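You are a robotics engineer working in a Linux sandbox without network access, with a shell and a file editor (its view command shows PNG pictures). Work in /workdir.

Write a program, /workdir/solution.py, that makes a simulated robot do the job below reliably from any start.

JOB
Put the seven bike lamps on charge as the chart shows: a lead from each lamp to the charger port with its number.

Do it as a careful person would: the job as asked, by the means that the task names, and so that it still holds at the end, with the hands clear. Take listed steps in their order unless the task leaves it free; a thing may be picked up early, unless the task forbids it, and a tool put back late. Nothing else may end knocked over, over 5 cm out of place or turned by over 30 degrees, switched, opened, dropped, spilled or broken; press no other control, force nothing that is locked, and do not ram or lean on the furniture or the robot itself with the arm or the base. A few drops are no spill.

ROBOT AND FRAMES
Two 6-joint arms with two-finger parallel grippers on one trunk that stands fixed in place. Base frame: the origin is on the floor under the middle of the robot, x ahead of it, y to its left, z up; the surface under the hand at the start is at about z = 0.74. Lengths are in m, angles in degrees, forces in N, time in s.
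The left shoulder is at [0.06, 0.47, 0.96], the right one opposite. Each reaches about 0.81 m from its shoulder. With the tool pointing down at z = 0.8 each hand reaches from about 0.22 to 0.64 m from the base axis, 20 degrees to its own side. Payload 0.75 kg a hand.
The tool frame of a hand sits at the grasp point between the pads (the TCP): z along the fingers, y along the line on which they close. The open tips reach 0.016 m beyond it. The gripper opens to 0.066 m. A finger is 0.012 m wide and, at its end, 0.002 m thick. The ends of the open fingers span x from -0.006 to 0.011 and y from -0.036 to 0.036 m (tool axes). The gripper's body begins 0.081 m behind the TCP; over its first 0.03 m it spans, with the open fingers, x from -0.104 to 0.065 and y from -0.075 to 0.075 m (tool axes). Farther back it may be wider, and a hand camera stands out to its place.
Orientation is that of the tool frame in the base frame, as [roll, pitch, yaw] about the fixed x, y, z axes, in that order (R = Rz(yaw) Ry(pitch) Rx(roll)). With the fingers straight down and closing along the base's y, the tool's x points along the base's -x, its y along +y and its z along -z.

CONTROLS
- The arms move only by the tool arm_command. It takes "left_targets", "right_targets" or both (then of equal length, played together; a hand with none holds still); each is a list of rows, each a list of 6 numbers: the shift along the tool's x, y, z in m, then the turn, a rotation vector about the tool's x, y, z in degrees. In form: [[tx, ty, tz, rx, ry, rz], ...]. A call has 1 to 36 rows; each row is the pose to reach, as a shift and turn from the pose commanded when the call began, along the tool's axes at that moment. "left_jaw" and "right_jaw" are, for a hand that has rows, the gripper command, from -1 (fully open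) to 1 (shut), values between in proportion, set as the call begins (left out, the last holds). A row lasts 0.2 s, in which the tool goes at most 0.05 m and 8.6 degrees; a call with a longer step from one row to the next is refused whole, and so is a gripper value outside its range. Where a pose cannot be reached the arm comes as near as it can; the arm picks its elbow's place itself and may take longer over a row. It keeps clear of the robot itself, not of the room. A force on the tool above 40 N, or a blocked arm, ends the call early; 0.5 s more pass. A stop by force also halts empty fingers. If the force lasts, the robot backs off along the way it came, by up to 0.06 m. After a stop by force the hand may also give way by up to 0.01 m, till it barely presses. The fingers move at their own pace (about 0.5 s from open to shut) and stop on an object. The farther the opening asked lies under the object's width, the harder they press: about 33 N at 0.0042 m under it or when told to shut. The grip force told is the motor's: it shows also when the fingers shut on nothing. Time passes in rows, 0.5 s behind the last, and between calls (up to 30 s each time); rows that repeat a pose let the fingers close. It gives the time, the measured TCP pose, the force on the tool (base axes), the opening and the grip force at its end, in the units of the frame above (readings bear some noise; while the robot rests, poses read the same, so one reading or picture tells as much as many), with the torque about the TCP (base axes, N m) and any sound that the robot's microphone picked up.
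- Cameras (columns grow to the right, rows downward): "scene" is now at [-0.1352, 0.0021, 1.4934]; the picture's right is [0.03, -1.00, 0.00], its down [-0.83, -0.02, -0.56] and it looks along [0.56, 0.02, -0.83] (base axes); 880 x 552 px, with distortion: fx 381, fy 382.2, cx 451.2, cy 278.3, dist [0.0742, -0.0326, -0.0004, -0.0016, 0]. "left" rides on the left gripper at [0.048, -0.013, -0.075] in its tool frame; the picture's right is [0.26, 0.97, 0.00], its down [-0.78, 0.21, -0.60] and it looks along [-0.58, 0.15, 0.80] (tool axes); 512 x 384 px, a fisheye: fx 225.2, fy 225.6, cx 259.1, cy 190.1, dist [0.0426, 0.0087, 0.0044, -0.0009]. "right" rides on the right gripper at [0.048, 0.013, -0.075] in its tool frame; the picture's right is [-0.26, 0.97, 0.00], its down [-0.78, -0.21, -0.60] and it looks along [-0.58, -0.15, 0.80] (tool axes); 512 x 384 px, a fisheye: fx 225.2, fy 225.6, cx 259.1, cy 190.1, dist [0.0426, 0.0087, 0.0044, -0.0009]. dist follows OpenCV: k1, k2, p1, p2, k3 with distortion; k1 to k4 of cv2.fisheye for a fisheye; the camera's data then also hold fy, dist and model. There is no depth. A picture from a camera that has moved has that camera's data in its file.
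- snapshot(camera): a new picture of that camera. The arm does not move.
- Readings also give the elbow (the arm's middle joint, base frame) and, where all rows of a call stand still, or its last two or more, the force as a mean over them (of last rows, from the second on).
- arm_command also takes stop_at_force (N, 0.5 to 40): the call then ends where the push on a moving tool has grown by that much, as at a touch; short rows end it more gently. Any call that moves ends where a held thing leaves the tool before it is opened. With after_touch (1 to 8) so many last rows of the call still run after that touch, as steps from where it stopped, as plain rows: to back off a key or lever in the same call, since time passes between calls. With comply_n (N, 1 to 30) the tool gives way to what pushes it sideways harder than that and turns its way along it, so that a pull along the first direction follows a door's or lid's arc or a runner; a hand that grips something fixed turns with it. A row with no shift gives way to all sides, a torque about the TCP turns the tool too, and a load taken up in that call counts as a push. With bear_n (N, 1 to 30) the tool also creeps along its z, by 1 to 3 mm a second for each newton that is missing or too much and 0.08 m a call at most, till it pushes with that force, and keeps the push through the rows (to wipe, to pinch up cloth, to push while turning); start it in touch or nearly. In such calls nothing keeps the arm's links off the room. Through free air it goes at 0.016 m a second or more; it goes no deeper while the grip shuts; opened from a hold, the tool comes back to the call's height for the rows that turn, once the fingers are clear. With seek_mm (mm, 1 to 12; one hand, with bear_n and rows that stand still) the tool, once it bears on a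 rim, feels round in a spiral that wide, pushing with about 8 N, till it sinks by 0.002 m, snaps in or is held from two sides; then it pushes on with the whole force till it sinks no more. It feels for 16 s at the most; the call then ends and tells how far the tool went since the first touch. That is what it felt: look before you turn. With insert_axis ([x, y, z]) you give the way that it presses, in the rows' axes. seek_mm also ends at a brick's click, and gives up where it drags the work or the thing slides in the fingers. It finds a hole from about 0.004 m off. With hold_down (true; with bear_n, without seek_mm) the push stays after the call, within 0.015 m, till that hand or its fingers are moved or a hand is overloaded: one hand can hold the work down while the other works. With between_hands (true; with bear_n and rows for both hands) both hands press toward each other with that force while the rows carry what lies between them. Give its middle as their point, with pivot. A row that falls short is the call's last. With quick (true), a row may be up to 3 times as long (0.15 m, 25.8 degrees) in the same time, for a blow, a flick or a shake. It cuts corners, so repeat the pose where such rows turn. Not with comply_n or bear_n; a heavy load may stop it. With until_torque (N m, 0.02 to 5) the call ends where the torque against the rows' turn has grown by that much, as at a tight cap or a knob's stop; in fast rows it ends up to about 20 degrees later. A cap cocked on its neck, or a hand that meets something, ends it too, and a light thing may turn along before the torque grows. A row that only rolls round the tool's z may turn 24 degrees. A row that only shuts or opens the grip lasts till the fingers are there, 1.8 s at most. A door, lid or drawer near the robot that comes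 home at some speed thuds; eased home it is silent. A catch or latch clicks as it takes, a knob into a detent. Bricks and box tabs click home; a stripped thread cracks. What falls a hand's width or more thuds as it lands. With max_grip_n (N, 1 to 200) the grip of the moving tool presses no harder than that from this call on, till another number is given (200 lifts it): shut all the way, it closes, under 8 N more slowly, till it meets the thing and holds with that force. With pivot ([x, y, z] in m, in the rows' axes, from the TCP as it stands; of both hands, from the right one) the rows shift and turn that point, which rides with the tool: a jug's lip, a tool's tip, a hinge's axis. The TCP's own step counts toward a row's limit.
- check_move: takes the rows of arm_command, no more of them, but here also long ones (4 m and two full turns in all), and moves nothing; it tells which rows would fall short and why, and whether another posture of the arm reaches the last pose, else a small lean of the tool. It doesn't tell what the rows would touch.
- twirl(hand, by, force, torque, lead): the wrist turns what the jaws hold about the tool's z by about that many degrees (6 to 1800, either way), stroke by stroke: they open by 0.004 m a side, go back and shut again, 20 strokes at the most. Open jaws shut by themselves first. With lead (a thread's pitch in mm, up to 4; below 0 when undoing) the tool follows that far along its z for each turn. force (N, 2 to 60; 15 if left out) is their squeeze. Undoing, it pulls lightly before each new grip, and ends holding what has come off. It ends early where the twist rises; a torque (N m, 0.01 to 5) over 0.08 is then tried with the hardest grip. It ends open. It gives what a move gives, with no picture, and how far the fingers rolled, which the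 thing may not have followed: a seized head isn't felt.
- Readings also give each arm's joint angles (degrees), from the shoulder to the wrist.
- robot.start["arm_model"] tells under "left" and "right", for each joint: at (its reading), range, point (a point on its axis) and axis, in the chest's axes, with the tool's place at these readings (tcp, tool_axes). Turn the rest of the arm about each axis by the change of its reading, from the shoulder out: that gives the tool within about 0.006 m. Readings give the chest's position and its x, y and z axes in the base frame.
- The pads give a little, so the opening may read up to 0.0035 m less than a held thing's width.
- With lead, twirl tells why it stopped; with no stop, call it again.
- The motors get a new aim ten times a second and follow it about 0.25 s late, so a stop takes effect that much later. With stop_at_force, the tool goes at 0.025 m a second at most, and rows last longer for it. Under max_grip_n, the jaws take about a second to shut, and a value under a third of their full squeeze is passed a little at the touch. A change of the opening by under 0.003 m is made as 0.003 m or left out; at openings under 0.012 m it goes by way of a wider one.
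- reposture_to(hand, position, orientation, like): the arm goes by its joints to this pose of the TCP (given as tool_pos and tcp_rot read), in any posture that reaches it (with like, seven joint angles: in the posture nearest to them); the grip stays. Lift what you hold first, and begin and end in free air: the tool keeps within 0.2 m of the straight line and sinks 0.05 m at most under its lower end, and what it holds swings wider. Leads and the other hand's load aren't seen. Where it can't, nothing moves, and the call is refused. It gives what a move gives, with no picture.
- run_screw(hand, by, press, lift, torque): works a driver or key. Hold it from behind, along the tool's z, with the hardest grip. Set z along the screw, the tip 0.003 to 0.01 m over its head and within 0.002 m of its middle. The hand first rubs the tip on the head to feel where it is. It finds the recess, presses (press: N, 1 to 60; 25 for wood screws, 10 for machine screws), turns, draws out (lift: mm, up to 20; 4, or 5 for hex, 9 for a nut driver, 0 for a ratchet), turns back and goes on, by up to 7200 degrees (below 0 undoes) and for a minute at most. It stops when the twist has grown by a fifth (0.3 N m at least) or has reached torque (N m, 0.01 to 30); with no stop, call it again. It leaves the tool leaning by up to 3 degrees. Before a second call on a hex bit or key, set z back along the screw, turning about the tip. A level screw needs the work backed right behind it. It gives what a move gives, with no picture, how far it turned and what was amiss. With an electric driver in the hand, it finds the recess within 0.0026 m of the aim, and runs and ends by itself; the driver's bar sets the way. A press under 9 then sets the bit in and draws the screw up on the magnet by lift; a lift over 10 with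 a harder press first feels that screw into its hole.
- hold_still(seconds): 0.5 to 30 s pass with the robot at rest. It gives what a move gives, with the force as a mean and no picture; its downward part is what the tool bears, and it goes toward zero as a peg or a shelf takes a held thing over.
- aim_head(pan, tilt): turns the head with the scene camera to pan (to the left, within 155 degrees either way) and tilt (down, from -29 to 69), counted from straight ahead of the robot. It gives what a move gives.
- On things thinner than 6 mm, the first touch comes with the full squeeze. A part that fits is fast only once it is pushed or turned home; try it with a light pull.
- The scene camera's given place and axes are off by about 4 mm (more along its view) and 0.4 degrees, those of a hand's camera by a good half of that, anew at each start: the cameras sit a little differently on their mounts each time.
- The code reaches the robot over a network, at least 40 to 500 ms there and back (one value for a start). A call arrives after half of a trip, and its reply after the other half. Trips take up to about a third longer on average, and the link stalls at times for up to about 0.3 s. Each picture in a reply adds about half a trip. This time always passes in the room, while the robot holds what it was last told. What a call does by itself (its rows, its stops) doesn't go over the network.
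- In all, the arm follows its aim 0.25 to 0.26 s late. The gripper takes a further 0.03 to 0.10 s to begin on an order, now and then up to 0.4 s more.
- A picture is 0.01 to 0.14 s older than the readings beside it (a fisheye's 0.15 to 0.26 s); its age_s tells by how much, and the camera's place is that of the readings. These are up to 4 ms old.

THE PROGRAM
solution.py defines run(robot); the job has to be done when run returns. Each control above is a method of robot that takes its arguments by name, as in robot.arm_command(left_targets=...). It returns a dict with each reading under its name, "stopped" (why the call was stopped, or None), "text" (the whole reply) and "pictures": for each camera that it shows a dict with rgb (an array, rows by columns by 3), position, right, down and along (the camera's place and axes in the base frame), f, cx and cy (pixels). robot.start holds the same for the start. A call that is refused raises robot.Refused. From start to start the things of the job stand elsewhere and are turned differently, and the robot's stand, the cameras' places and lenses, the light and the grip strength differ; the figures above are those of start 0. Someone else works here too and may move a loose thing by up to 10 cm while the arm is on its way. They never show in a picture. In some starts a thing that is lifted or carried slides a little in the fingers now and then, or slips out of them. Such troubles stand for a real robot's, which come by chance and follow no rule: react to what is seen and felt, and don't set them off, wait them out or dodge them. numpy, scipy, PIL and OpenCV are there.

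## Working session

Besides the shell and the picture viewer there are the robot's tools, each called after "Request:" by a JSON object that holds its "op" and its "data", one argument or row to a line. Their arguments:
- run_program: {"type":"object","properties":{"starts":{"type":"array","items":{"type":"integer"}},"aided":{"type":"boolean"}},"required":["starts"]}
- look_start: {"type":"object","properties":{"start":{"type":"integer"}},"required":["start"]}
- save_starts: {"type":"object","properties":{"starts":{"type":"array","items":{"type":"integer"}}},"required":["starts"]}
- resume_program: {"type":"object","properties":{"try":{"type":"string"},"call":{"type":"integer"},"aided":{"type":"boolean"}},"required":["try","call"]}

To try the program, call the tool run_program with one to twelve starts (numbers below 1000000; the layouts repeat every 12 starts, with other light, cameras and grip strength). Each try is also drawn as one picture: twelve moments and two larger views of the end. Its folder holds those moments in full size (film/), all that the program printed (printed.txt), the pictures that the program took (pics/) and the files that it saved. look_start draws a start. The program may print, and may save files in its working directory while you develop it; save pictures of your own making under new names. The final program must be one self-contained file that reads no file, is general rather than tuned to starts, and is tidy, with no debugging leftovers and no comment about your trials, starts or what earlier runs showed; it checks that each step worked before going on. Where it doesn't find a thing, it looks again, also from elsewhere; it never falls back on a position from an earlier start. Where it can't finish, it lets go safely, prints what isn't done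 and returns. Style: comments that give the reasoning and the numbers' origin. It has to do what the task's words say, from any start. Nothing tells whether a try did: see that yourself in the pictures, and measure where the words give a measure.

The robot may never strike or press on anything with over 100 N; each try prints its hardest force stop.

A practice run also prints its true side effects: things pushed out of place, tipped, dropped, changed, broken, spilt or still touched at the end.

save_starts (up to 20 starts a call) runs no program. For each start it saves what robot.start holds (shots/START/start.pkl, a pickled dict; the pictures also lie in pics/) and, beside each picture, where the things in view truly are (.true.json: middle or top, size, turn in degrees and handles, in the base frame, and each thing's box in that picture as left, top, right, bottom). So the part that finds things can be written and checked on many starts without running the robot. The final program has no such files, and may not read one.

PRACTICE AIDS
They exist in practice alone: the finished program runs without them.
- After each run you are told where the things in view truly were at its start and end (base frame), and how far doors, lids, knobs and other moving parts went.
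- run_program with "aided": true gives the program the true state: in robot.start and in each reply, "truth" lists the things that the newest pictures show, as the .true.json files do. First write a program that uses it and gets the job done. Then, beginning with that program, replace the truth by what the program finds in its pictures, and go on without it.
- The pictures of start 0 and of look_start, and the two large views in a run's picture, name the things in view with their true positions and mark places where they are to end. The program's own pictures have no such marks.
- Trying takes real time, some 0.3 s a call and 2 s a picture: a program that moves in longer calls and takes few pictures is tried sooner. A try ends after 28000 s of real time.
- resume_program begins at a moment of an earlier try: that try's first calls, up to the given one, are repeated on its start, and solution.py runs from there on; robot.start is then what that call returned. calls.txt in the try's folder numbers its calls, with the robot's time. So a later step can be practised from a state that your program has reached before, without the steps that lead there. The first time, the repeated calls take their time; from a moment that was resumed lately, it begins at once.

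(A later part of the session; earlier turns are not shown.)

```bash
cd /workdir; ls; wc -l src/*.py
```

```text
__pycache__
ba.py
blob.py
build.sh
core.py
dev.py
devlib.py
ed.py
exp.py
exp2.py
exp3.py
exp4.py
exp5.py
films.py
fitarm.py
fuzz.py
lib.py
mont.py
pics
plan.py
runs
shots
show.py
solution.py
src
src_012
src_014
src_015
start0
summ.py
t1.py
t2.py
t3.py
t4.py
t5.py
t6.py
t7.py
t8.py
  129 src/1_geometry.py
   90 src/2_outlines.py
   90 src/3_station.py
  153 src/4_plugs.py
  112 src/5_model.py
  125 src/6_hand.py
   70 src/7_track.py
  644 src/8_job.py
 1413 total
```

```bash
cd /workdir; cat src/6_hand.py
```

```text
# ---------------------------------------------------------------- one arm
HEEL, TOE = np.array([8.1, 0, 16.3]) * MM, np.array([-1.8, 0, 16.0]) * MM
OPEN = 0.066

class Hand:
    GIVE = np.array([0.75, 0.19, 0.11, 0.9, 0.5, 4.0])

    def __init__(self, robot, side):
        self.robot, self.side, self.sign = robot, side, 1 if side == 'left' else -1
        self.model = ArmModel(side, robot.start)
        self.reply = robot.start
        self.aim = read_pose(robot.start, side)
        self.sag = np.array([0, -0.3, 0, 0, 0, 0.0])
        self.drag = np.array([0.13, 0.7, 0.4, 0.25, 0.3, 0.25])
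        self.parked = self.snapped = self.popped = False

    def joints(self):
        return inverse(self.side, *read_pose(self.reply, self.side))

    def pose(self):
        return self.model.tool(self.joints())

    def gap(self):
        return self.reply[self.side + '_finger_gap']

    def strain(self, p, R):
        """0 for an easy pose, growing toward a stretched arm or a straight wrist; infinite out of reach."""
        q = self.model.joints_for(p, R)
        elbow, heading = q[2] - CRANK, np.degrees(np.arctan2(-R[0, 1], R[1, 1]))
        if not (20 < elbow < 150 and q[1] < 76 and 14 < q[4] < 100 and abs(q[3]) < 100 and abs(q[5]) < 168 and abs(q[0] - heading - q[5]) < 120):
            return np.inf
        return (max(50 - elbow, 0) / 14) ** 2 + (max(30 - q[4], 0) / 8) ** 2

    def send(self, aims, gap=None, **options):
        """Command poses as the motors read them; overlong steps and calls are split."""
        if gap is not None:
            options[self.side + '_jaw'] = float(1 - 2 * gap / OPEN)
        aims, before = list(between([self.aim] + list(aims), 0.048, 8.2)), self.joints()
        for first in range(0, len(aims), 36):
            p0, R0 = self.aim
            rows = [np.r_[R0.T @ (p - p0), to_rotvec(R0.T @ R)].tolist() for p, R in aims[first:first + 36]]
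            self.reply = self.robot.arm_command(**{self.side + '_targets': rows}, **options)
            self.aim = aims[first + len(rows) - 1]
            for sound in re.findall('snap|pop', str(self.reply.get('heard'))):
                self.popped |= sound == 'pop' and not self.snapped
                self.snapped = sound == 'snap'
            if 'heard' in self.reply: log('   HEARD', self.reply['heard'])  #DEV
            if self.reply['stopped']:
                log('   STOP', self.side, self.reply['stopped'][:110])  #DEV
                self.aim = read_pose(self.reply, self.side)
                break
        self.parked = False
        self.model.moved(0.98 * np.exp(-np.abs(self.joints() - before).max() / 25))
        return self.reply

    def move(self, *poses, step=0.035, free=True, **options):
        """Go through true poses, aiming past each by what the joints' friction and sag will hold back."""
        q = self.joints()
        lag, way, aims = inverse(self.side, *self.aim) - q, np.zeros(6), []
        for p, R in between([self.pose(), *poses], step, 6.5):
            goal = self.model.joints_for(p, R)
            moves = np.abs(goal - q) > 0.03
            way = np.where(moves, np.sign(goal - q), way)
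            lag = np.where(moves, self.sag + way * self.drag, lag)
            q = np.where(moves, goal, q)
            aims.append(forward(self.side, q + lag))
        self.send(aims + aims[-1:], **options)
        if free and not self.reply['stopped']:
            miss = np.clip(q - self.joints(), -0.6, 0.6) * (way != 0)
            self.sag += 0.4 * miss
            self.drag = np.maximum(self.drag + 0.15 * miss * way, 0.05)
        return not self.reply['stopped']

    def creep(self, shift):
        """A slow, straight step that keeps the joints' lag as it is."""
        p, R = self.aim
        self.send(between([(p, R), (p + shift, R)], 1.2 * MM, 1))

    def grip(self, gap):
        self.send([self.aim] * 3, gap=gap)

    def bear(self, inward, force, rows=3, **options):
        """Let the robot push along `inward` by itself. That moves its aim on by an unknown way, so unload() must follow."""
        self.send([self.aim] * rows, bear_n=force, insert_axis=(self.pose()[1].T @ inward).tolist(), **options)

    def unload(self, inward):
        """End a push. Any stop sets the aim to the measured pose, and a small step on against the contact brings one."""
        if not self.reply['stopped']:
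            p, R = self.aim
            self.send([(p + k * 3 * MM * inward, R) for k in (1, 2, 3)], stop_at_force=0.5)
            if not self.reply['stopped']:
                log('   NO RESYNC')  #DEV
                self.aim = self.aim[0] + 0.013 * inward, R

    def press(self, point, force, travel, rock=False):
        """Push `point` (tool axes) with `force` (N, base axes) over `travel`, by aiming past it by each joint's give."""
        q = self.joints()
        def at(q):
            p, R = self.model.tool(q)
            return p + R @ point
        levers = np.stack([(at(q + d) - at(q)) / np.radians(0.01) for d in np.eye(6) * 0.01])
        p, R = forward(self.side, q)
        go = inverse(self.side, p + travel, R) - q
        way = np.sign(go) * (np.abs(go) > 0.02 * np.abs(go).max())
        start, goal = inverse(self.side, *self.aim), q + go + self.sag + way * self.drag + self.GIVE * (levers @ force)
        rows = [start + (goal - start) * k / 4 for k in range(1, 5)]
        for joint in np.eye(6)[[1, 2] if rock else []]:
            more = joint * way * self.GIVE * 2.5
            rows += [goal + more] * 2 + [goal - more - 2 * joint * way * self.drag] * 2 + [goal]
        self.send([forward(self.side, row) for row in rows + [goal]])

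    def park(self):
        if not self.parked:
            p, R = self.pose()
            self.move((np.r_[p[:2], max(p[2], TABLE + 0.12)], R), (np.array([0.32, self.sign * 0.38, TABLE + 0.19]), attitude(0, 0)), step=0.045)
            self.parked = True

    def look(self, station, skip=(), least=1):
        """A picture, placed by the arm's model after that has learnt from the station's marks in it."""
        raw = Camera(self.robot.snapshot(camera=self.side)['pictures'][self.side])
        q = self.model.joints_of(raw)
        raw.clear = open_view(raw.placed(*self.model.mount()), self.gap())
        self.marks = self.model.register(raw, q, station, skip, least)
        return self.model.camera(raw, q)
```

```bash
cd /workdir; cat exp5.py
```

```text
class Exp(Job):
    def truth(s, hand, plug, held):
        r = s.robot.snapshot(camera=hand.side)
        p, R = hand.pose(); mid = p + R @ held[0]
        T = r.get('truth') or []
        T = T['things'] if isinstance(T, dict) else T
        T = [t for t in T if 'plug' in t['name']]
        if not T: return 'none'
        t = min(T, key=lambda t: np.linalg.norm(np.array(t['centre']) - mid))
        return '%s yaw %s tilt %s' % (np.array(t['centre']) * 1000, t.get('yaw'), t.get('tilt'))
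    def show(s, tag, hand, plug, held, t0):
        log('  ', tag, 'SNAP' if hand.snapped else 'no', s.miss(hand, plug, held) * 1000, hand.reply[hand.side + '_wrist_force'], np.array(hand.reply[hand.side + '_tcp_rot']), '%.1fs' % (hand.reply['time'] - t0), 'T', s.truth(hand, plug, held))
    def drive(s, hand, plug, held, F, v):
        inward, tip = s.station.inward, tip_of(plug, held)
        now = -s.miss(hand, plug, held); home = plug.kind.tongue + 1 * MM
        d0 = min(now[0], home)
        if v in 'AC':
            steps = [(F * k / 3, d0, 0, 0) for k in (1, 2, 3)]
            for k in range(1, 15):
                a = 2 * np.pi * k / 7; r = 2.0 * (v == 'C')
                steps.append((F, d0 + (home - d0) * min(k / 7, 1), r * np.sin(a), 0.75 * r * np.cos(a)))
            steps += [(F, home, 0, 0)] * 2
        else:
            steps = []
            for k, (dp, dy) in enumerate([(0, 0), (2, 0), (-2, 1.5), (0, -1.5)]):
                if v == 'B': dp = dy = 0
                d = min(d0 + 3 * MM * (k + 1), home)
                steps += [(F, d, dp, dy)] * 3 + [(0, d - 2 * MM, dp, dy)] * 2
            steps = steps[:-2]
        q = hand.joints()
        def at(q):
            p, R = hand.model.tool(q)
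            return p + R @ tip
        levers = np.stack([(at(q + d) - at(q)) / np.radians(0.01) for d in np.eye(6) * 0.01])
        p, R = forward(hand.side, q)
        go = inverse(hand.side, p + 3 * MM * inward, R) - q
        way = np.sign(go) * (np.abs(go) > 0.02 * np.abs(go).max())
        aims = []
        for f, d, dp, dy in steps:
            R = s.station.R @ turn('y', dp) @ turn('z', dy) @ held[1].T
            p = s.station.world(MARKS[plug.socket] + [d, now[1], now[2]]) - R @ tip
            aims.append(forward(hand.side, hand.model.joints_for(p, R) + hand.sag + way * hand.drag * (f > 0) + hand.GIVE * (levers @ (f * inward))))
        hand.send(aims)
    def work(s):
        s.find_station()
        mode = N % 3
        hand = s.hands[mode == 2]
        s.calibrate(hand)
        kind, y, sockets = [(ROUND, 0.125, (8, 7, 9, 10)), (BLACK_WIDE, 0.155, (2, 0, 3, 1)), (BLACK_WIDE, -0.135, (4, 5, 6))][mode]
        found = s.look_down(0.435, y + 0.03 * hand.sign)[1] + s.look_down(0.40, y)[1]
        place = min((f for f in distinct(found) if f[0] is kind and f[2] > 0.65), key=lambda f: abs(f[1][1] - y))[1]
        plug = Plug(kind, place); plug.partner = Plug(kind, place); plug.partner.partner = plug; plug.partner.socket = 0
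        s.leads = [(plug, plug.partner)]
        order = 'ABCD'; k = N // 3; held = None
        for trial in range(20):
            if dev.real() > 1800: break
            plug.socket = sockets[trial // 4 % len(sockets)]
            if held is None:
                if trial:
                    plug.partner.place = plug.place
                    found = s.look_down(min(plug.place[0], 0.45), plug.place[1])[1]
                    plug.place = min((f for f in found if f[0] is kind), key=lambda f: apart(f[1], plug.place))[1]
                lean = 15 if mode == 0 else 22
                grip = Grip(8 * MM - 0.025 * np.tan(np.radians(max(19 - lean, 0))), kind.width + 12 * MM, lean, False)
                if s.hover(hand, plug, grip) is None: continue
                held = s.take(hand, plug, grip)
                if held is None: continue
                standoff = s.facing(plug, held, [-0.045, 0, 0.014])
                s.carry(hand, plug, s.route(hand, plug, standoff) + [standoff])
            log('== trial', trial, kind.name, plug.socket, 't', hand.reply['time'], 'real', dev.real())
            hand.snapped = False
            held = s.offer(hand, plug, held, np.array([-2, hand.sign * 1.6, 0]) * MM)
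            if held is None:
                s.back_out(hand, plug, grip); continue
            s.show('start', hand, plug, held, hand.reply['time'])
            t0 = hand.reply['time']; hand.bear(s.station.inward, 6, rows=9); s.show('probe', hand, plug, held, t0)
            v = order[k % len(order)]; k += 1
            hand.unload(s.station.inward); sought = False
            for F in (12, 16, 20, 24, 28):
                if hand.snapped: break
                t0 = hand.reply['time']; s.drive(hand, plug, held, F, v); s.show('V%s%d' % (v, F), hand, plug, held, t0)
                if not hand.reply['stopped']: hand.press(tip_of(plug, held), 0 * s.station.inward, 0.01 * MM * s.station.inward)
                if not hand.snapped and s.miss(hand, plug, held)[0] > -2 * MM:
                    if sought: break
                    sought = True
                    t0 = hand.reply['time']; hand.bear(s.station.inward, 14, seek_mm=3); s.show('seek3', hand, plug, held, t0)
                    hand.unload(s.station.inward)
                    if not hand.snapped: held = s.sight(hand, plug, held) or held
            for force in (8, 16, 24, 32):
                if s.miss(hand, plug, held)[0] > 3 * MM: break
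                hand.press(tip_of(plug, held), -force * s.station.inward, -8 * MM * s.station.inward)
            log('   pulled', force, s.miss(hand, plug, held) * 1000, 'gap %.1f' % (hand.gap() * 1000))
            hand.move(s.facing(plug, held, [-0.04, 0, 0.01]), step=0.01)
            held = s.sight(hand, plug, held)
            lean = 15 if mode == 0 else 22
            if held is None or abs(np.degrees(np.arcsin(held[1][2, 0])) - lean) > 9 or abs(held[0][2] - 0.012) > 0.006:
                log('   relay', None if held is None else (held[0] * 1000, np.degrees(np.arcsin(held[1][2, 0]))))
                p, R = grip_pose(np.array([0.42, np.clip(MARKS[plug.socket, 1], -0.1, 0.2) + 0.0, TABLE]), 0, grip)
                plug.place = np.array([0.42, np.clip(MARKS[plug.socket, 1], -0.1, 0.2), 0])
                s.back_out(hand, plug, grip); held = None

def run(robot):
    robot = dev.begin(robot)
    job = Exp(robot)
    try: job.work()
    except Exception as e:
        import traceback; log(traceback.format_exc()); print('ERR', repr(e))
    print('real', dev.real())
```

```bash
cd /workdir; sed -n 1,330p src/8_job.py
```

```text
# ---------------------------------------------------------------- the job
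class GiveUp(Exception):
    pass

CABLE = 0.37
Grip = collections.namedtuple('Grip', 'toe opening lean backward')

def grip_pose(p, heading, grip):
    """The tool's pose with the fingers' heels level with the underside of a plug whose middle is over `p`."""
    R = attitude(wrap(heading + 180 * grip.backward), grip.lean)
    toe = p + heading_vector(heading) * grip.toe
    return np.r_[(toe - R @ TOE)[:2], p[2] - (R @ HEEL)[2]], R

def tip_of(plug, held):
    return held[0] + held[1] @ plug.kind.tip

def on_table(place):
    return np.array([place[0], place[1], TABLE])

class Job:
    def __init__(self, robot):
        self.robot = robot
        self.hands = left, right = Hand(robot, 'left'), Hand(robot, 'right')
        self.leads, self.ports = [], None
        X, Y = np.meshgrid(np.arange(0.2, 0.6, 2 * MM), np.arange(-0.5, 0.62, 2 * MM), indexing='ij')
        self.floor, self.busy = np.stack([X, Y, np.full_like(X, TABLE + 2 * MM)], -1), np.full(X.shape, 0.08, np.float32)

    # ---- looking
    def plugs(self):
        return [plug for lead in self.leads for plug in lead]

    def seated(self):
        return [plug for plug in self.plugs() if plug.seated]

    def seat(self, socket):
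        """The pose of a plug's middle when it is home."""
        return self.station.world(MARKS[socket] - [BODY / 2 + 0.5 * MM, 0, 0]), self.station.R

    def use(self, hand):
        for other in self.hands:
            if other is not hand:
                other.park()
        return hand

    def look(self, hand, skip=(), least=1):
        return hand.look(self.station, [plug.socket for plug in self.seated()] + list(skip), least)

    def find_station(self):
        for hand in self.hands:
            hand.park()
        for tilt in (None, 48, 62):
            if tilt:
                self.robot.aim_head(pan=0, tilt=tilt)
            self.station, score = find_station(Camera(self.robot.snapshot(camera='scene')['pictures']['scene']))
            log('station', self.station.origin * 1000, self.station.heading, score)  #DEV
            if score > 2.5:
                self.numbers = Numbers(self.station)
                return
        raise GiveUp('the charger and the lamps were not found')

    def calibrate(self, hand):
        """Learn this arm's errors from close views of the charger's and the lamps' marks."""
        self.use(hand)
        hand.model.see_fingers(Camera(self.robot.start['pictures'][hand.side]), self.robot.start[hand.side + '_finger_gap'])
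        views = [(-0.05, 0.11, 0.115, -10, 40), (-0.055, 0.02, 0.085, -10, 42), (-0.03, 0.25, 0.13, 0, 12), (-0.07, 0.07, 0.12, -15, 38)]
        marks = 0
        for number, (x, y, z, heading, lean) in enumerate(views + views):
            hand.move((self.station.world([x, hand.sign * y, z]), attitude(self.station.heading + hand.sign * heading, lean)), gap=OPEN)
            self.numbers.see(self.look(hand, least=2 if marks else 9))
            marks += len(hand.marks)
            log('calibrate', hand.side, len(hand.marks))  #DEV
            if number >= 2 and marks >= 28:
                return
        raise GiveUp(f'the {hand.side} hand could not make out the charger')

    def from_above(self, x, y, height):
        """A picture with the table's point (x, y) in the band that the fingers leave open."""
        def views(hand):
            for lean, aside in itertools.product((0, 6, 12, 18), np.arange(0, 0.3, 0.03)):
                R = attitude(-15 * hand.sign, lean)
                eye = np.array([x - (height + 0.075) * np.tan(np.radians(6.5 + lean)), y + hand.sign * aside, TABLE + height + 0.075])
                pose = eye - R @ hand.model.mount_p, R
                yield hand.strain(*pose) + lean / 10 + aside / 0.04 + 2.5 * hand.parked, hand, pose
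        _, hand, pose = min((view for hand in self.hands for view in views(hand)), key=lambda view: view[0])
        self.use(hand).move(pose, gap=OPEN)
        return self.look(hand)

    def look_down(self, x, y, height=0.19):
        """A picture from above, and the loose plugs in it."""
        camera = self.from_above(x, y, height)
        self.numbers.see(camera)
        near = np.linalg.norm((self.floor - camera.p)[..., :2], axis=-1) < height + 0.075
        self.busy = np.where(near & (camera.sample(self.floor, camera.clear) > 0.99), camera.sample(self.floor, clutter(camera)), self.busy)
        free = copy.copy(camera)
        for plug in self.seated():
            free.clear = free.clear * (1 - cover(camera, plug.kind.solids[:1], *self.seat(plug.socket), 1))
        found = find_plugs(free, self.station)
        log('view', '%.3f %.3f' % (x, y), ' '.join('%s(%.0f,%.0f,%.0f)%.2f' % (k.name[0] + k.name[-1], p[0] * 1e3, p[1] * 1e3, p[2], c) for k, p, c in found if c > 0.6))  #DEV
        return free, found

    def sweep(self):
        """Viewpoints that between them show all of the table in front of the station."""
        x, y = self.station.origin[:2]
        return [(x - back, y + side * aside, height) for back, height, asides in ((0.15, 0.19, (0.07, 0.21, 0.35)), (0.07, 0.13, (0.05, 0.15, 0.25, 0.35)), (0.24, 0.19, (0.1, 0.3)))
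                for side in (1, -1) for aside in asides]

    def survey(self):
        found = []
        for hand, asides in zip(self.hands[::-1], ((-0.29, -0.19, -0.06), (0.33, 0.21, 0.07))):
            self.calibrate(hand)
            for aside in asides:
                found += self.look_down(*self.station.world([-0.085, aside, 0])[:2])[1]
        for view in self.sweep():
            if pair_up(distinct(found))[1]:
                break
            found += self.look_down(*view)[1]
        self.leads = pair_up(distinct(found))[0]
        for height in (0.15, 0.19):
            for lamp in self.numbers.read()[1]:
                self.look_down(*self.station.world(LAMPS[lamp] - [0.06, 0, 0])[:2], height)
        self.ports, doubtful = self.numbers.read()
        log('ports', self.ports + 1, 'leads', [(a.kind.name, a.place[:2] * 1000, b.place[:2] * 1000) for a, b in self.leads])  #DEV
        if doubtful:
            raise GiveUp("the lamps' numbers could not be read")

    def locate(self, plug):
        """Find a plug afresh, with all those of its kind that it could be taken for."""
        loose = [other for other in self.plugs() if not other.seated]
        wanted = [other for other in loose if other.kind is plug.kind and np.linalg.norm(other.place[:2] - plug.place[:2]) < 0.17]
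        x, y = plug.place[:2]
        x = min(x, self.station.origin[0] - 0.06)
        views = [(x, y, 0.19), (x - 0.07, y, 0.19), (x, y + 0.09, 0.14), (x, y - 0.09, 0.14)]
        views += sorted(self.sweep(), key=lambda view: np.hypot(view[0] - x, view[1] - y))
        found, cameras = [], []
        for number, view in enumerate(views):
            camera, more = self.look_down(*view)
            found, cameras = distinct(found + more), cameras + [camera]
            matched = identify(loose, found, cameras)
            credits = {other: matched[other][1] if other in matched else 0 for other in wanted}
            if min(credits.values()) > (0.68 if number < 1 else 0.6) or (number >= 3 and credits[plug] > 0.55):
                break
        for other, (place, credit) in matched.items():
            if credit > 0.68 or other in wanted:
                if apart(place, other.place) > 0.006: log('   moved', other.kind.name, other.place * [1e3, 1e3, 1], place * [1e3, 1e3, 1])  #DEV
                other.place, other.dragged = place, False
        return plug in matched

    # ---- taking hold
    def blocked(self, p, R, opening):
        """Whether the gripper, coming down to this pose, would meet the station or a plug that is in it."""
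        corners = [np.vstack([a, (a[:, None] + a[None]).reshape(-1, 3) / 2]) for a in finger_solids(opening)]
        body = np.array(list(itertools.product((-0.104, 0, 0.065), (-0.075, 0, 0.075), [-0.078])))
        x, y, z = self.station.local(p + np.vstack(corners + [body]) @ R.T).T
        hit = (x > -3 * MM) & (z < 0.072)
        for plug in self.seated():
            hit |= (x > -0.042) & (np.abs(y - MARKS[plug.socket, 1]) < 0.011) & (z < MARKS[plug.socket, 2] + 0.008)
        return hit.any()

    def holding(self, socket, lean):
        """About the tool's pose when it holds a plug home in this socket."""
        p, _ = self.seat(socket)
        return grip_pose(p - 5 * MM * UP, self.station.heading, Grip(7 * MM, 0, lean, False))

    def hand_for(self, socket):
        return min(self.hands, key=lambda hand: min(hand.strain(*self.holding(socket, lean)) for lean in (14, 20, 26)))

    def lean_for(self, hand, kind, place, socket):
        """The cost and the lean of the best grip that serves both to take a plug from `place` and to put it in."""
        def cost(lean):
            opening = kind.width + 9 * MM
            p, R = grip_pose(on_table(place), place[2], Grip(5 * MM, opening, lean, False))
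            total = ((lean - 16) / 9) ** 2 + 0.6 * hand.strain(p, R) + hand.strain(*self.holding(socket, lean))
            return total if np.isinf(total) or not self.blocked(p, R, opening) else np.inf
        return min((cost(lean), lean) for lean in range(12, 29, 2))

    def hover(self, hand, plug, grip):
        """Look at a plug from just over it. Gives the picture, or None if the plug is no longer there."""
        p, R = grip_pose(on_table(plug.place), plug.place[2], grip)
        back = R[:, 0] * [1, 1, 0]
        self.use(hand).move((p + 0.085 * UP + 0.025 * back, R), (p + 0.03 * UP + 0.004 * back, R), gap=plug.kind.width + 14 * MM)
        camera = self.look(hand)
        place, match = max((fit_lying(camera, plug.kind, plug.place, (s * MM, s * MM, 2 * s), 9) for s in (1.5, 3.5)), key=lambda fit: fit[1])
        log('hover', hand.side, plug.kind.name, grip, 'match %.2f' % match, (place - plug.place) * [1e3, 1e3, 1], 'at', place * [1e3, 1e3, 1], hand.marks)  #DEV
        if match > 0.5:
            plug.place = place
            return camera
        self.rise(hand)

    def clearest(self, camera, plug, grips):
        """Of `grips` (best first) the one whose fingers come down clear of cables, and how much is still in their way."""
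        p, R = lying(plug.kind, plug.place)
        others = clutter(camera) * (1 - cover(camera, plug.kind.solids + [plug.kind.nose, drum((-29, 5), (-42, 9))], p, R, 3))
        def in_the_way(grip):
            along = grip.toe + np.arange(-1, 15) * MM * (1 if grip.backward else -1)
            across = np.arange(2 * MM, grip.opening / 2 + 3.5 * MM, MM)
            spots = np.array(list(itertools.product(along, np.r_[across, -across], (2 * MM, 6 * MM)))) - [0, 0, plug.kind.height / 2]
            if self.blocked(*grip_pose(on_table(plug.place), plug.place[2], grip), grip.opening):
                return np.inf
            return camera.sample((p + spots @ R.T)[None], others).sum() / 2
        amounts = np.array([in_the_way(grip) for grip in grips])
        best = np.argmin(np.maximum(amounts, 3) + 0.4 * np.arange(len(grips)))
        log('   clear', amounts, grips[best])  #DEV
        return grips[best], amounts[best]

    def take(self, hand, plug, grip):
        """Grip a plug. Gives its pose in tool axes, or None, with the hand raised again, if the fingers missed it."""
        kind = plug.kind
        p, R = grip_pose(on_table(plug.place), plug.place[2], grip)
        hand.move((p + 0.014 * UP, R), gap=grip.opening, step=0.01)
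        hand.move((p - 3 * MM * UP, R), step=0.005, free=False)
        hand.grip(0.0)
        hand.snapped = False
        at, axes = hand.pose()
        log('take', 'off', R.T @ (at - p) * 1000, 'dz %.1f' % ((at - p)[2] * 1000), 'gap %.1f' % (hand.gap() * 1000))  #DEV
        if not 1.5 * MM < hand.gap() < kind.width + 3.5 * MM:
            self.let_go(hand, grip.opening)
            return None
        height = (at + axes @ HEEL)[2] - TABLE
        middle = lying(kind, plug.place)[0]
        held = axes.T @ (middle - at + UP * (height if height < 2 * MM else 0)) * [1, 0, 1]
        lean = np.degrees(np.arctan2(axes[2, 0], axes[2, 2])) % 360 - 180
        plug.partner.dragged = plug.dragged = True
        return held, attitude(0, lean).T @ turn('z', 180 * grip.backward)

    def route(self, hand, plug, goal, tow_to=None):
        """The way for a plug just gripped: back from under any cable on its nose, up, and across to behind the pose `goal`."""
        (p, R), (to, R_to) = hand.pose(), goal
        back = -heading_vector(plug.place[2])
        poses = [(p + 0.012 * UP + 0.02 * back, R)]
        if tow_to is not None and not plug.partner.seated and abs(to[1] - plug.partner.place[1]) > CABLE:
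            lane = self.station.origin[0] - 0.225
            return poses + [(np.array([lane, p[1], TABLE + 0.07]), R), (np.array([lane, tow_to, TABLE + 0.07]), R_to), (np.array([to[0] - 0.02, to[1], TABLE + 0.08]), R_to)]
        high = TABLE + np.clip(0.06 + 0.4 * np.linalg.norm((to - p)[:2]), 0.09, 0.15)
        return poses + [(np.r_[(p + 0.025 * back)[:2], high], R), (np.array([to[0] - 0.025, to[1], high]), R_to)]

    def carry(self, hand, plug, poses):
        """Gives whether the plug came along all the way. A loose other end trails after it."""
        arrived = hand.move(*poses, step=0.03)
        plug.place = np.r_[hand.pose()[0][:2], plug.place[2]]
        for p, _ in poses if arrived and not plug.partner.seated else ():
            trail = plug.partner.place[:2] - (p[:2] - [0.04, 0])
            if np.linalg.norm(trail) > CABLE + 0.02:
                plug.partner.place = np.r_[plug.partner.place[:2] - trail * (1 - (CABLE + 0.02) / np.linalg.norm(trail)), np.degrees(np.arctan2(trail[1], trail[0]))]
        return arrived and hand.gap() > 1.5 * MM

    def rise(self, hand):
        p, R = hand.pose()
        hand.move((np.r_[p[:2], max(p[2], TABLE + 0.10)], R))

    def let_go(self, hand, opening):
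        hand.grip(opening)
        p, R = hand.pose()
        hand.move((p - 0.03 * R[:, 2], R), (np.r_[(p - 0.03 * R[:, 2])[:2], max(p[2] + 0.03, TABLE + 0.10)], R))

    def free_spot(self, hand, plug, grip, wish):
        """A clear place that `hand` can lay the plug at: near `wish`, or without one where it can best be taken for its socket."""
        busy = self.busy.copy()
        for other in self.plugs():
            if other is not plug and not other.seated:
                busy[np.linalg.norm(self.floor[..., :2] - other.place[:2], axis=-1) < 0.02] = 1
        busy[np.linalg.norm(self.floor[..., :2] - plug.place[:2], axis=-1) < 0.025] *= 0.4
        crowd = cv2.blur(busy, (17, 23)) + cv2.blur(busy, (31, 41))
        anchor, side = plug.partner.place, np.sign(MARKS[plug.socket, 1] - MARKS[plug.partner.socket, 1])
        keep_side = not plug.partner.seated and side * (plug.place[1] - anchor[1]) > 0
        spots = []
        for i, j in itertools.product(range(50, 131, 6), range(35, 530, 6)):
            x, y = self.floor[i, j, :2]
            step = np.hypot(x - plug.place[0], y - plug.place[1])
            cost = 25 * crowd[i, j] + 100 * max(x - self.station.origin[0] + 0.08, 0) + 100 * keep_side * max(0.04 - side * (y - anchor[1]), 0) \
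                + 60 * plug.partner.seated * max(np.hypot(x - anchor[0], y - anchor[1]) - 0.28, 0) \
                + (8 * step + 100 * max(0.03 - step, 0) if wish is None else np.hypot(25 * (x - wish[0]), 90 * (y - wish[1])))
            spots += [(cost + abs(swing) / 12, np.array([x, y, self.station.heading + swing])) for swing in (0, 35, -35, 70, -70)]
        best, taker = (np.inf, plug.place), self.hand_for(plug.socket)
        for cost, place in sorted(spots, key=lambda spot: spot[0]):
            if cost >= best[0]:
                break
            cost += 0.5 * hand.strain(*grip_pose(on_table(place), place[2], grip))
            for swing in (0, 30, -30) if wish is None else ():
                if cost < best[0]:
                    cost += 0.6 * min(self.lean_for(taker, plug.kind, place + [0.01, 0, swing], plug.socket)[0], 25)
            if cost < best[0]:
                best = cost, place
        log('spot', '%.1f' % best[0], best[1] * [1e3, 1e3, 1], wish)  #DEV
        return best[1]

    def tipping(self, hand, plug, grip):
        """The roll with which to let go of a flat plug that was gripped on its edge or across its corners, so that it falls flat."""
        kind, gap = plug.kind, hand.gap()
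        if kind is ROUND or grip.toe < -BODY / 2 or gap < kind.height - 2 * MM or kind.fits(gap):
            return 0
        if abs(gap - plug.odd_gap) < 1.2 * MM:
            plug.roll = -plug.roll
        plug.odd_gap = gap
        log('   tip', plug.roll)  #DEV
        return plug.roll

    def lay_down(self, hand, plug, grip, wish=None):
        """Set the held plug down at a free spot, or, if it snags on the way there, under the hand."""
        if hand.gap() > 1.5 * MM:
            roll, place = self.tipping(hand, plug, grip), self.free_spot(hand, plug, grip, wish)
            p, R = grip_pose(on_table(place), place[2], grip)
            if self.carry(hand, plug, self.route(hand, plug, (p, R), p[1] if wish is None else None) + [(p + 0.02 * UP, R)]):
                plug.place = place
            else:
                at, R = hand.pose()
                p, roll = np.array([min(at[0], self.station.origin[0] - 0.07), at[1], p[2]]), 0
            if hand.gap() > 1.5 * MM:
                tipped = from_rotvec(roll * heading_vector(place[2]))
                middle = np.r_[p[:2], TABLE + plug.kind.height / 2]
                hand.move((middle + tipped @ (p - middle) + (9 if roll else 1) * MM * UP, tipped @ R), step=0.006, free=False)
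        self.let_go(hand, min(max(hand.gap(), plug.kind.height) + 8 * MM, OPEN))
        plug.dragged = True
        self.robot.snapshot(camera='scene')  #DEV

    def shift(self, plug, wish=None):
        """Move a plug that is out of its hand's reach, hemmed in or under a cable to a better place. Gives whether it was gripped."""
        log('-- shift', plug.kind.name, wish)  #DEV
        kind, options = plug.kind, []
        for hand, lean, backward in itertools.product(self.hands, (10, 18, 26, 34), (False, True)):
            for toe in (5 * MM, -14 * MM, -35 * MM):
                grip = Grip(toe - 10 * MM * backward, kind.width + 9 * MM, lean, backward)
                p, R = grip_pose(on_table(plug.place), plug.place[2], grip)
                if not self.blocked(p, R, grip.opening):
                    there = 0 if wish is None else min(hand.strain(*grip_pose(on_table(wish), self.station.heading, grip)), 10)
                    options.append((hand.strain(p, R) + there + ((lean - 22) / 12) ** 2 + 6 * backward + (5 * MM - toe) / (8 * MM), hand, grip))
        cost, hand, grip = min(options, key=lambda option: option[0], default=(np.inf, None, None))
        if np.isinf(cost):
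            raise GiveUp(f'a {kind.name} plug lies out of reach')
        camera = self.hover(hand, plug, grip)
        if camera is None:
```

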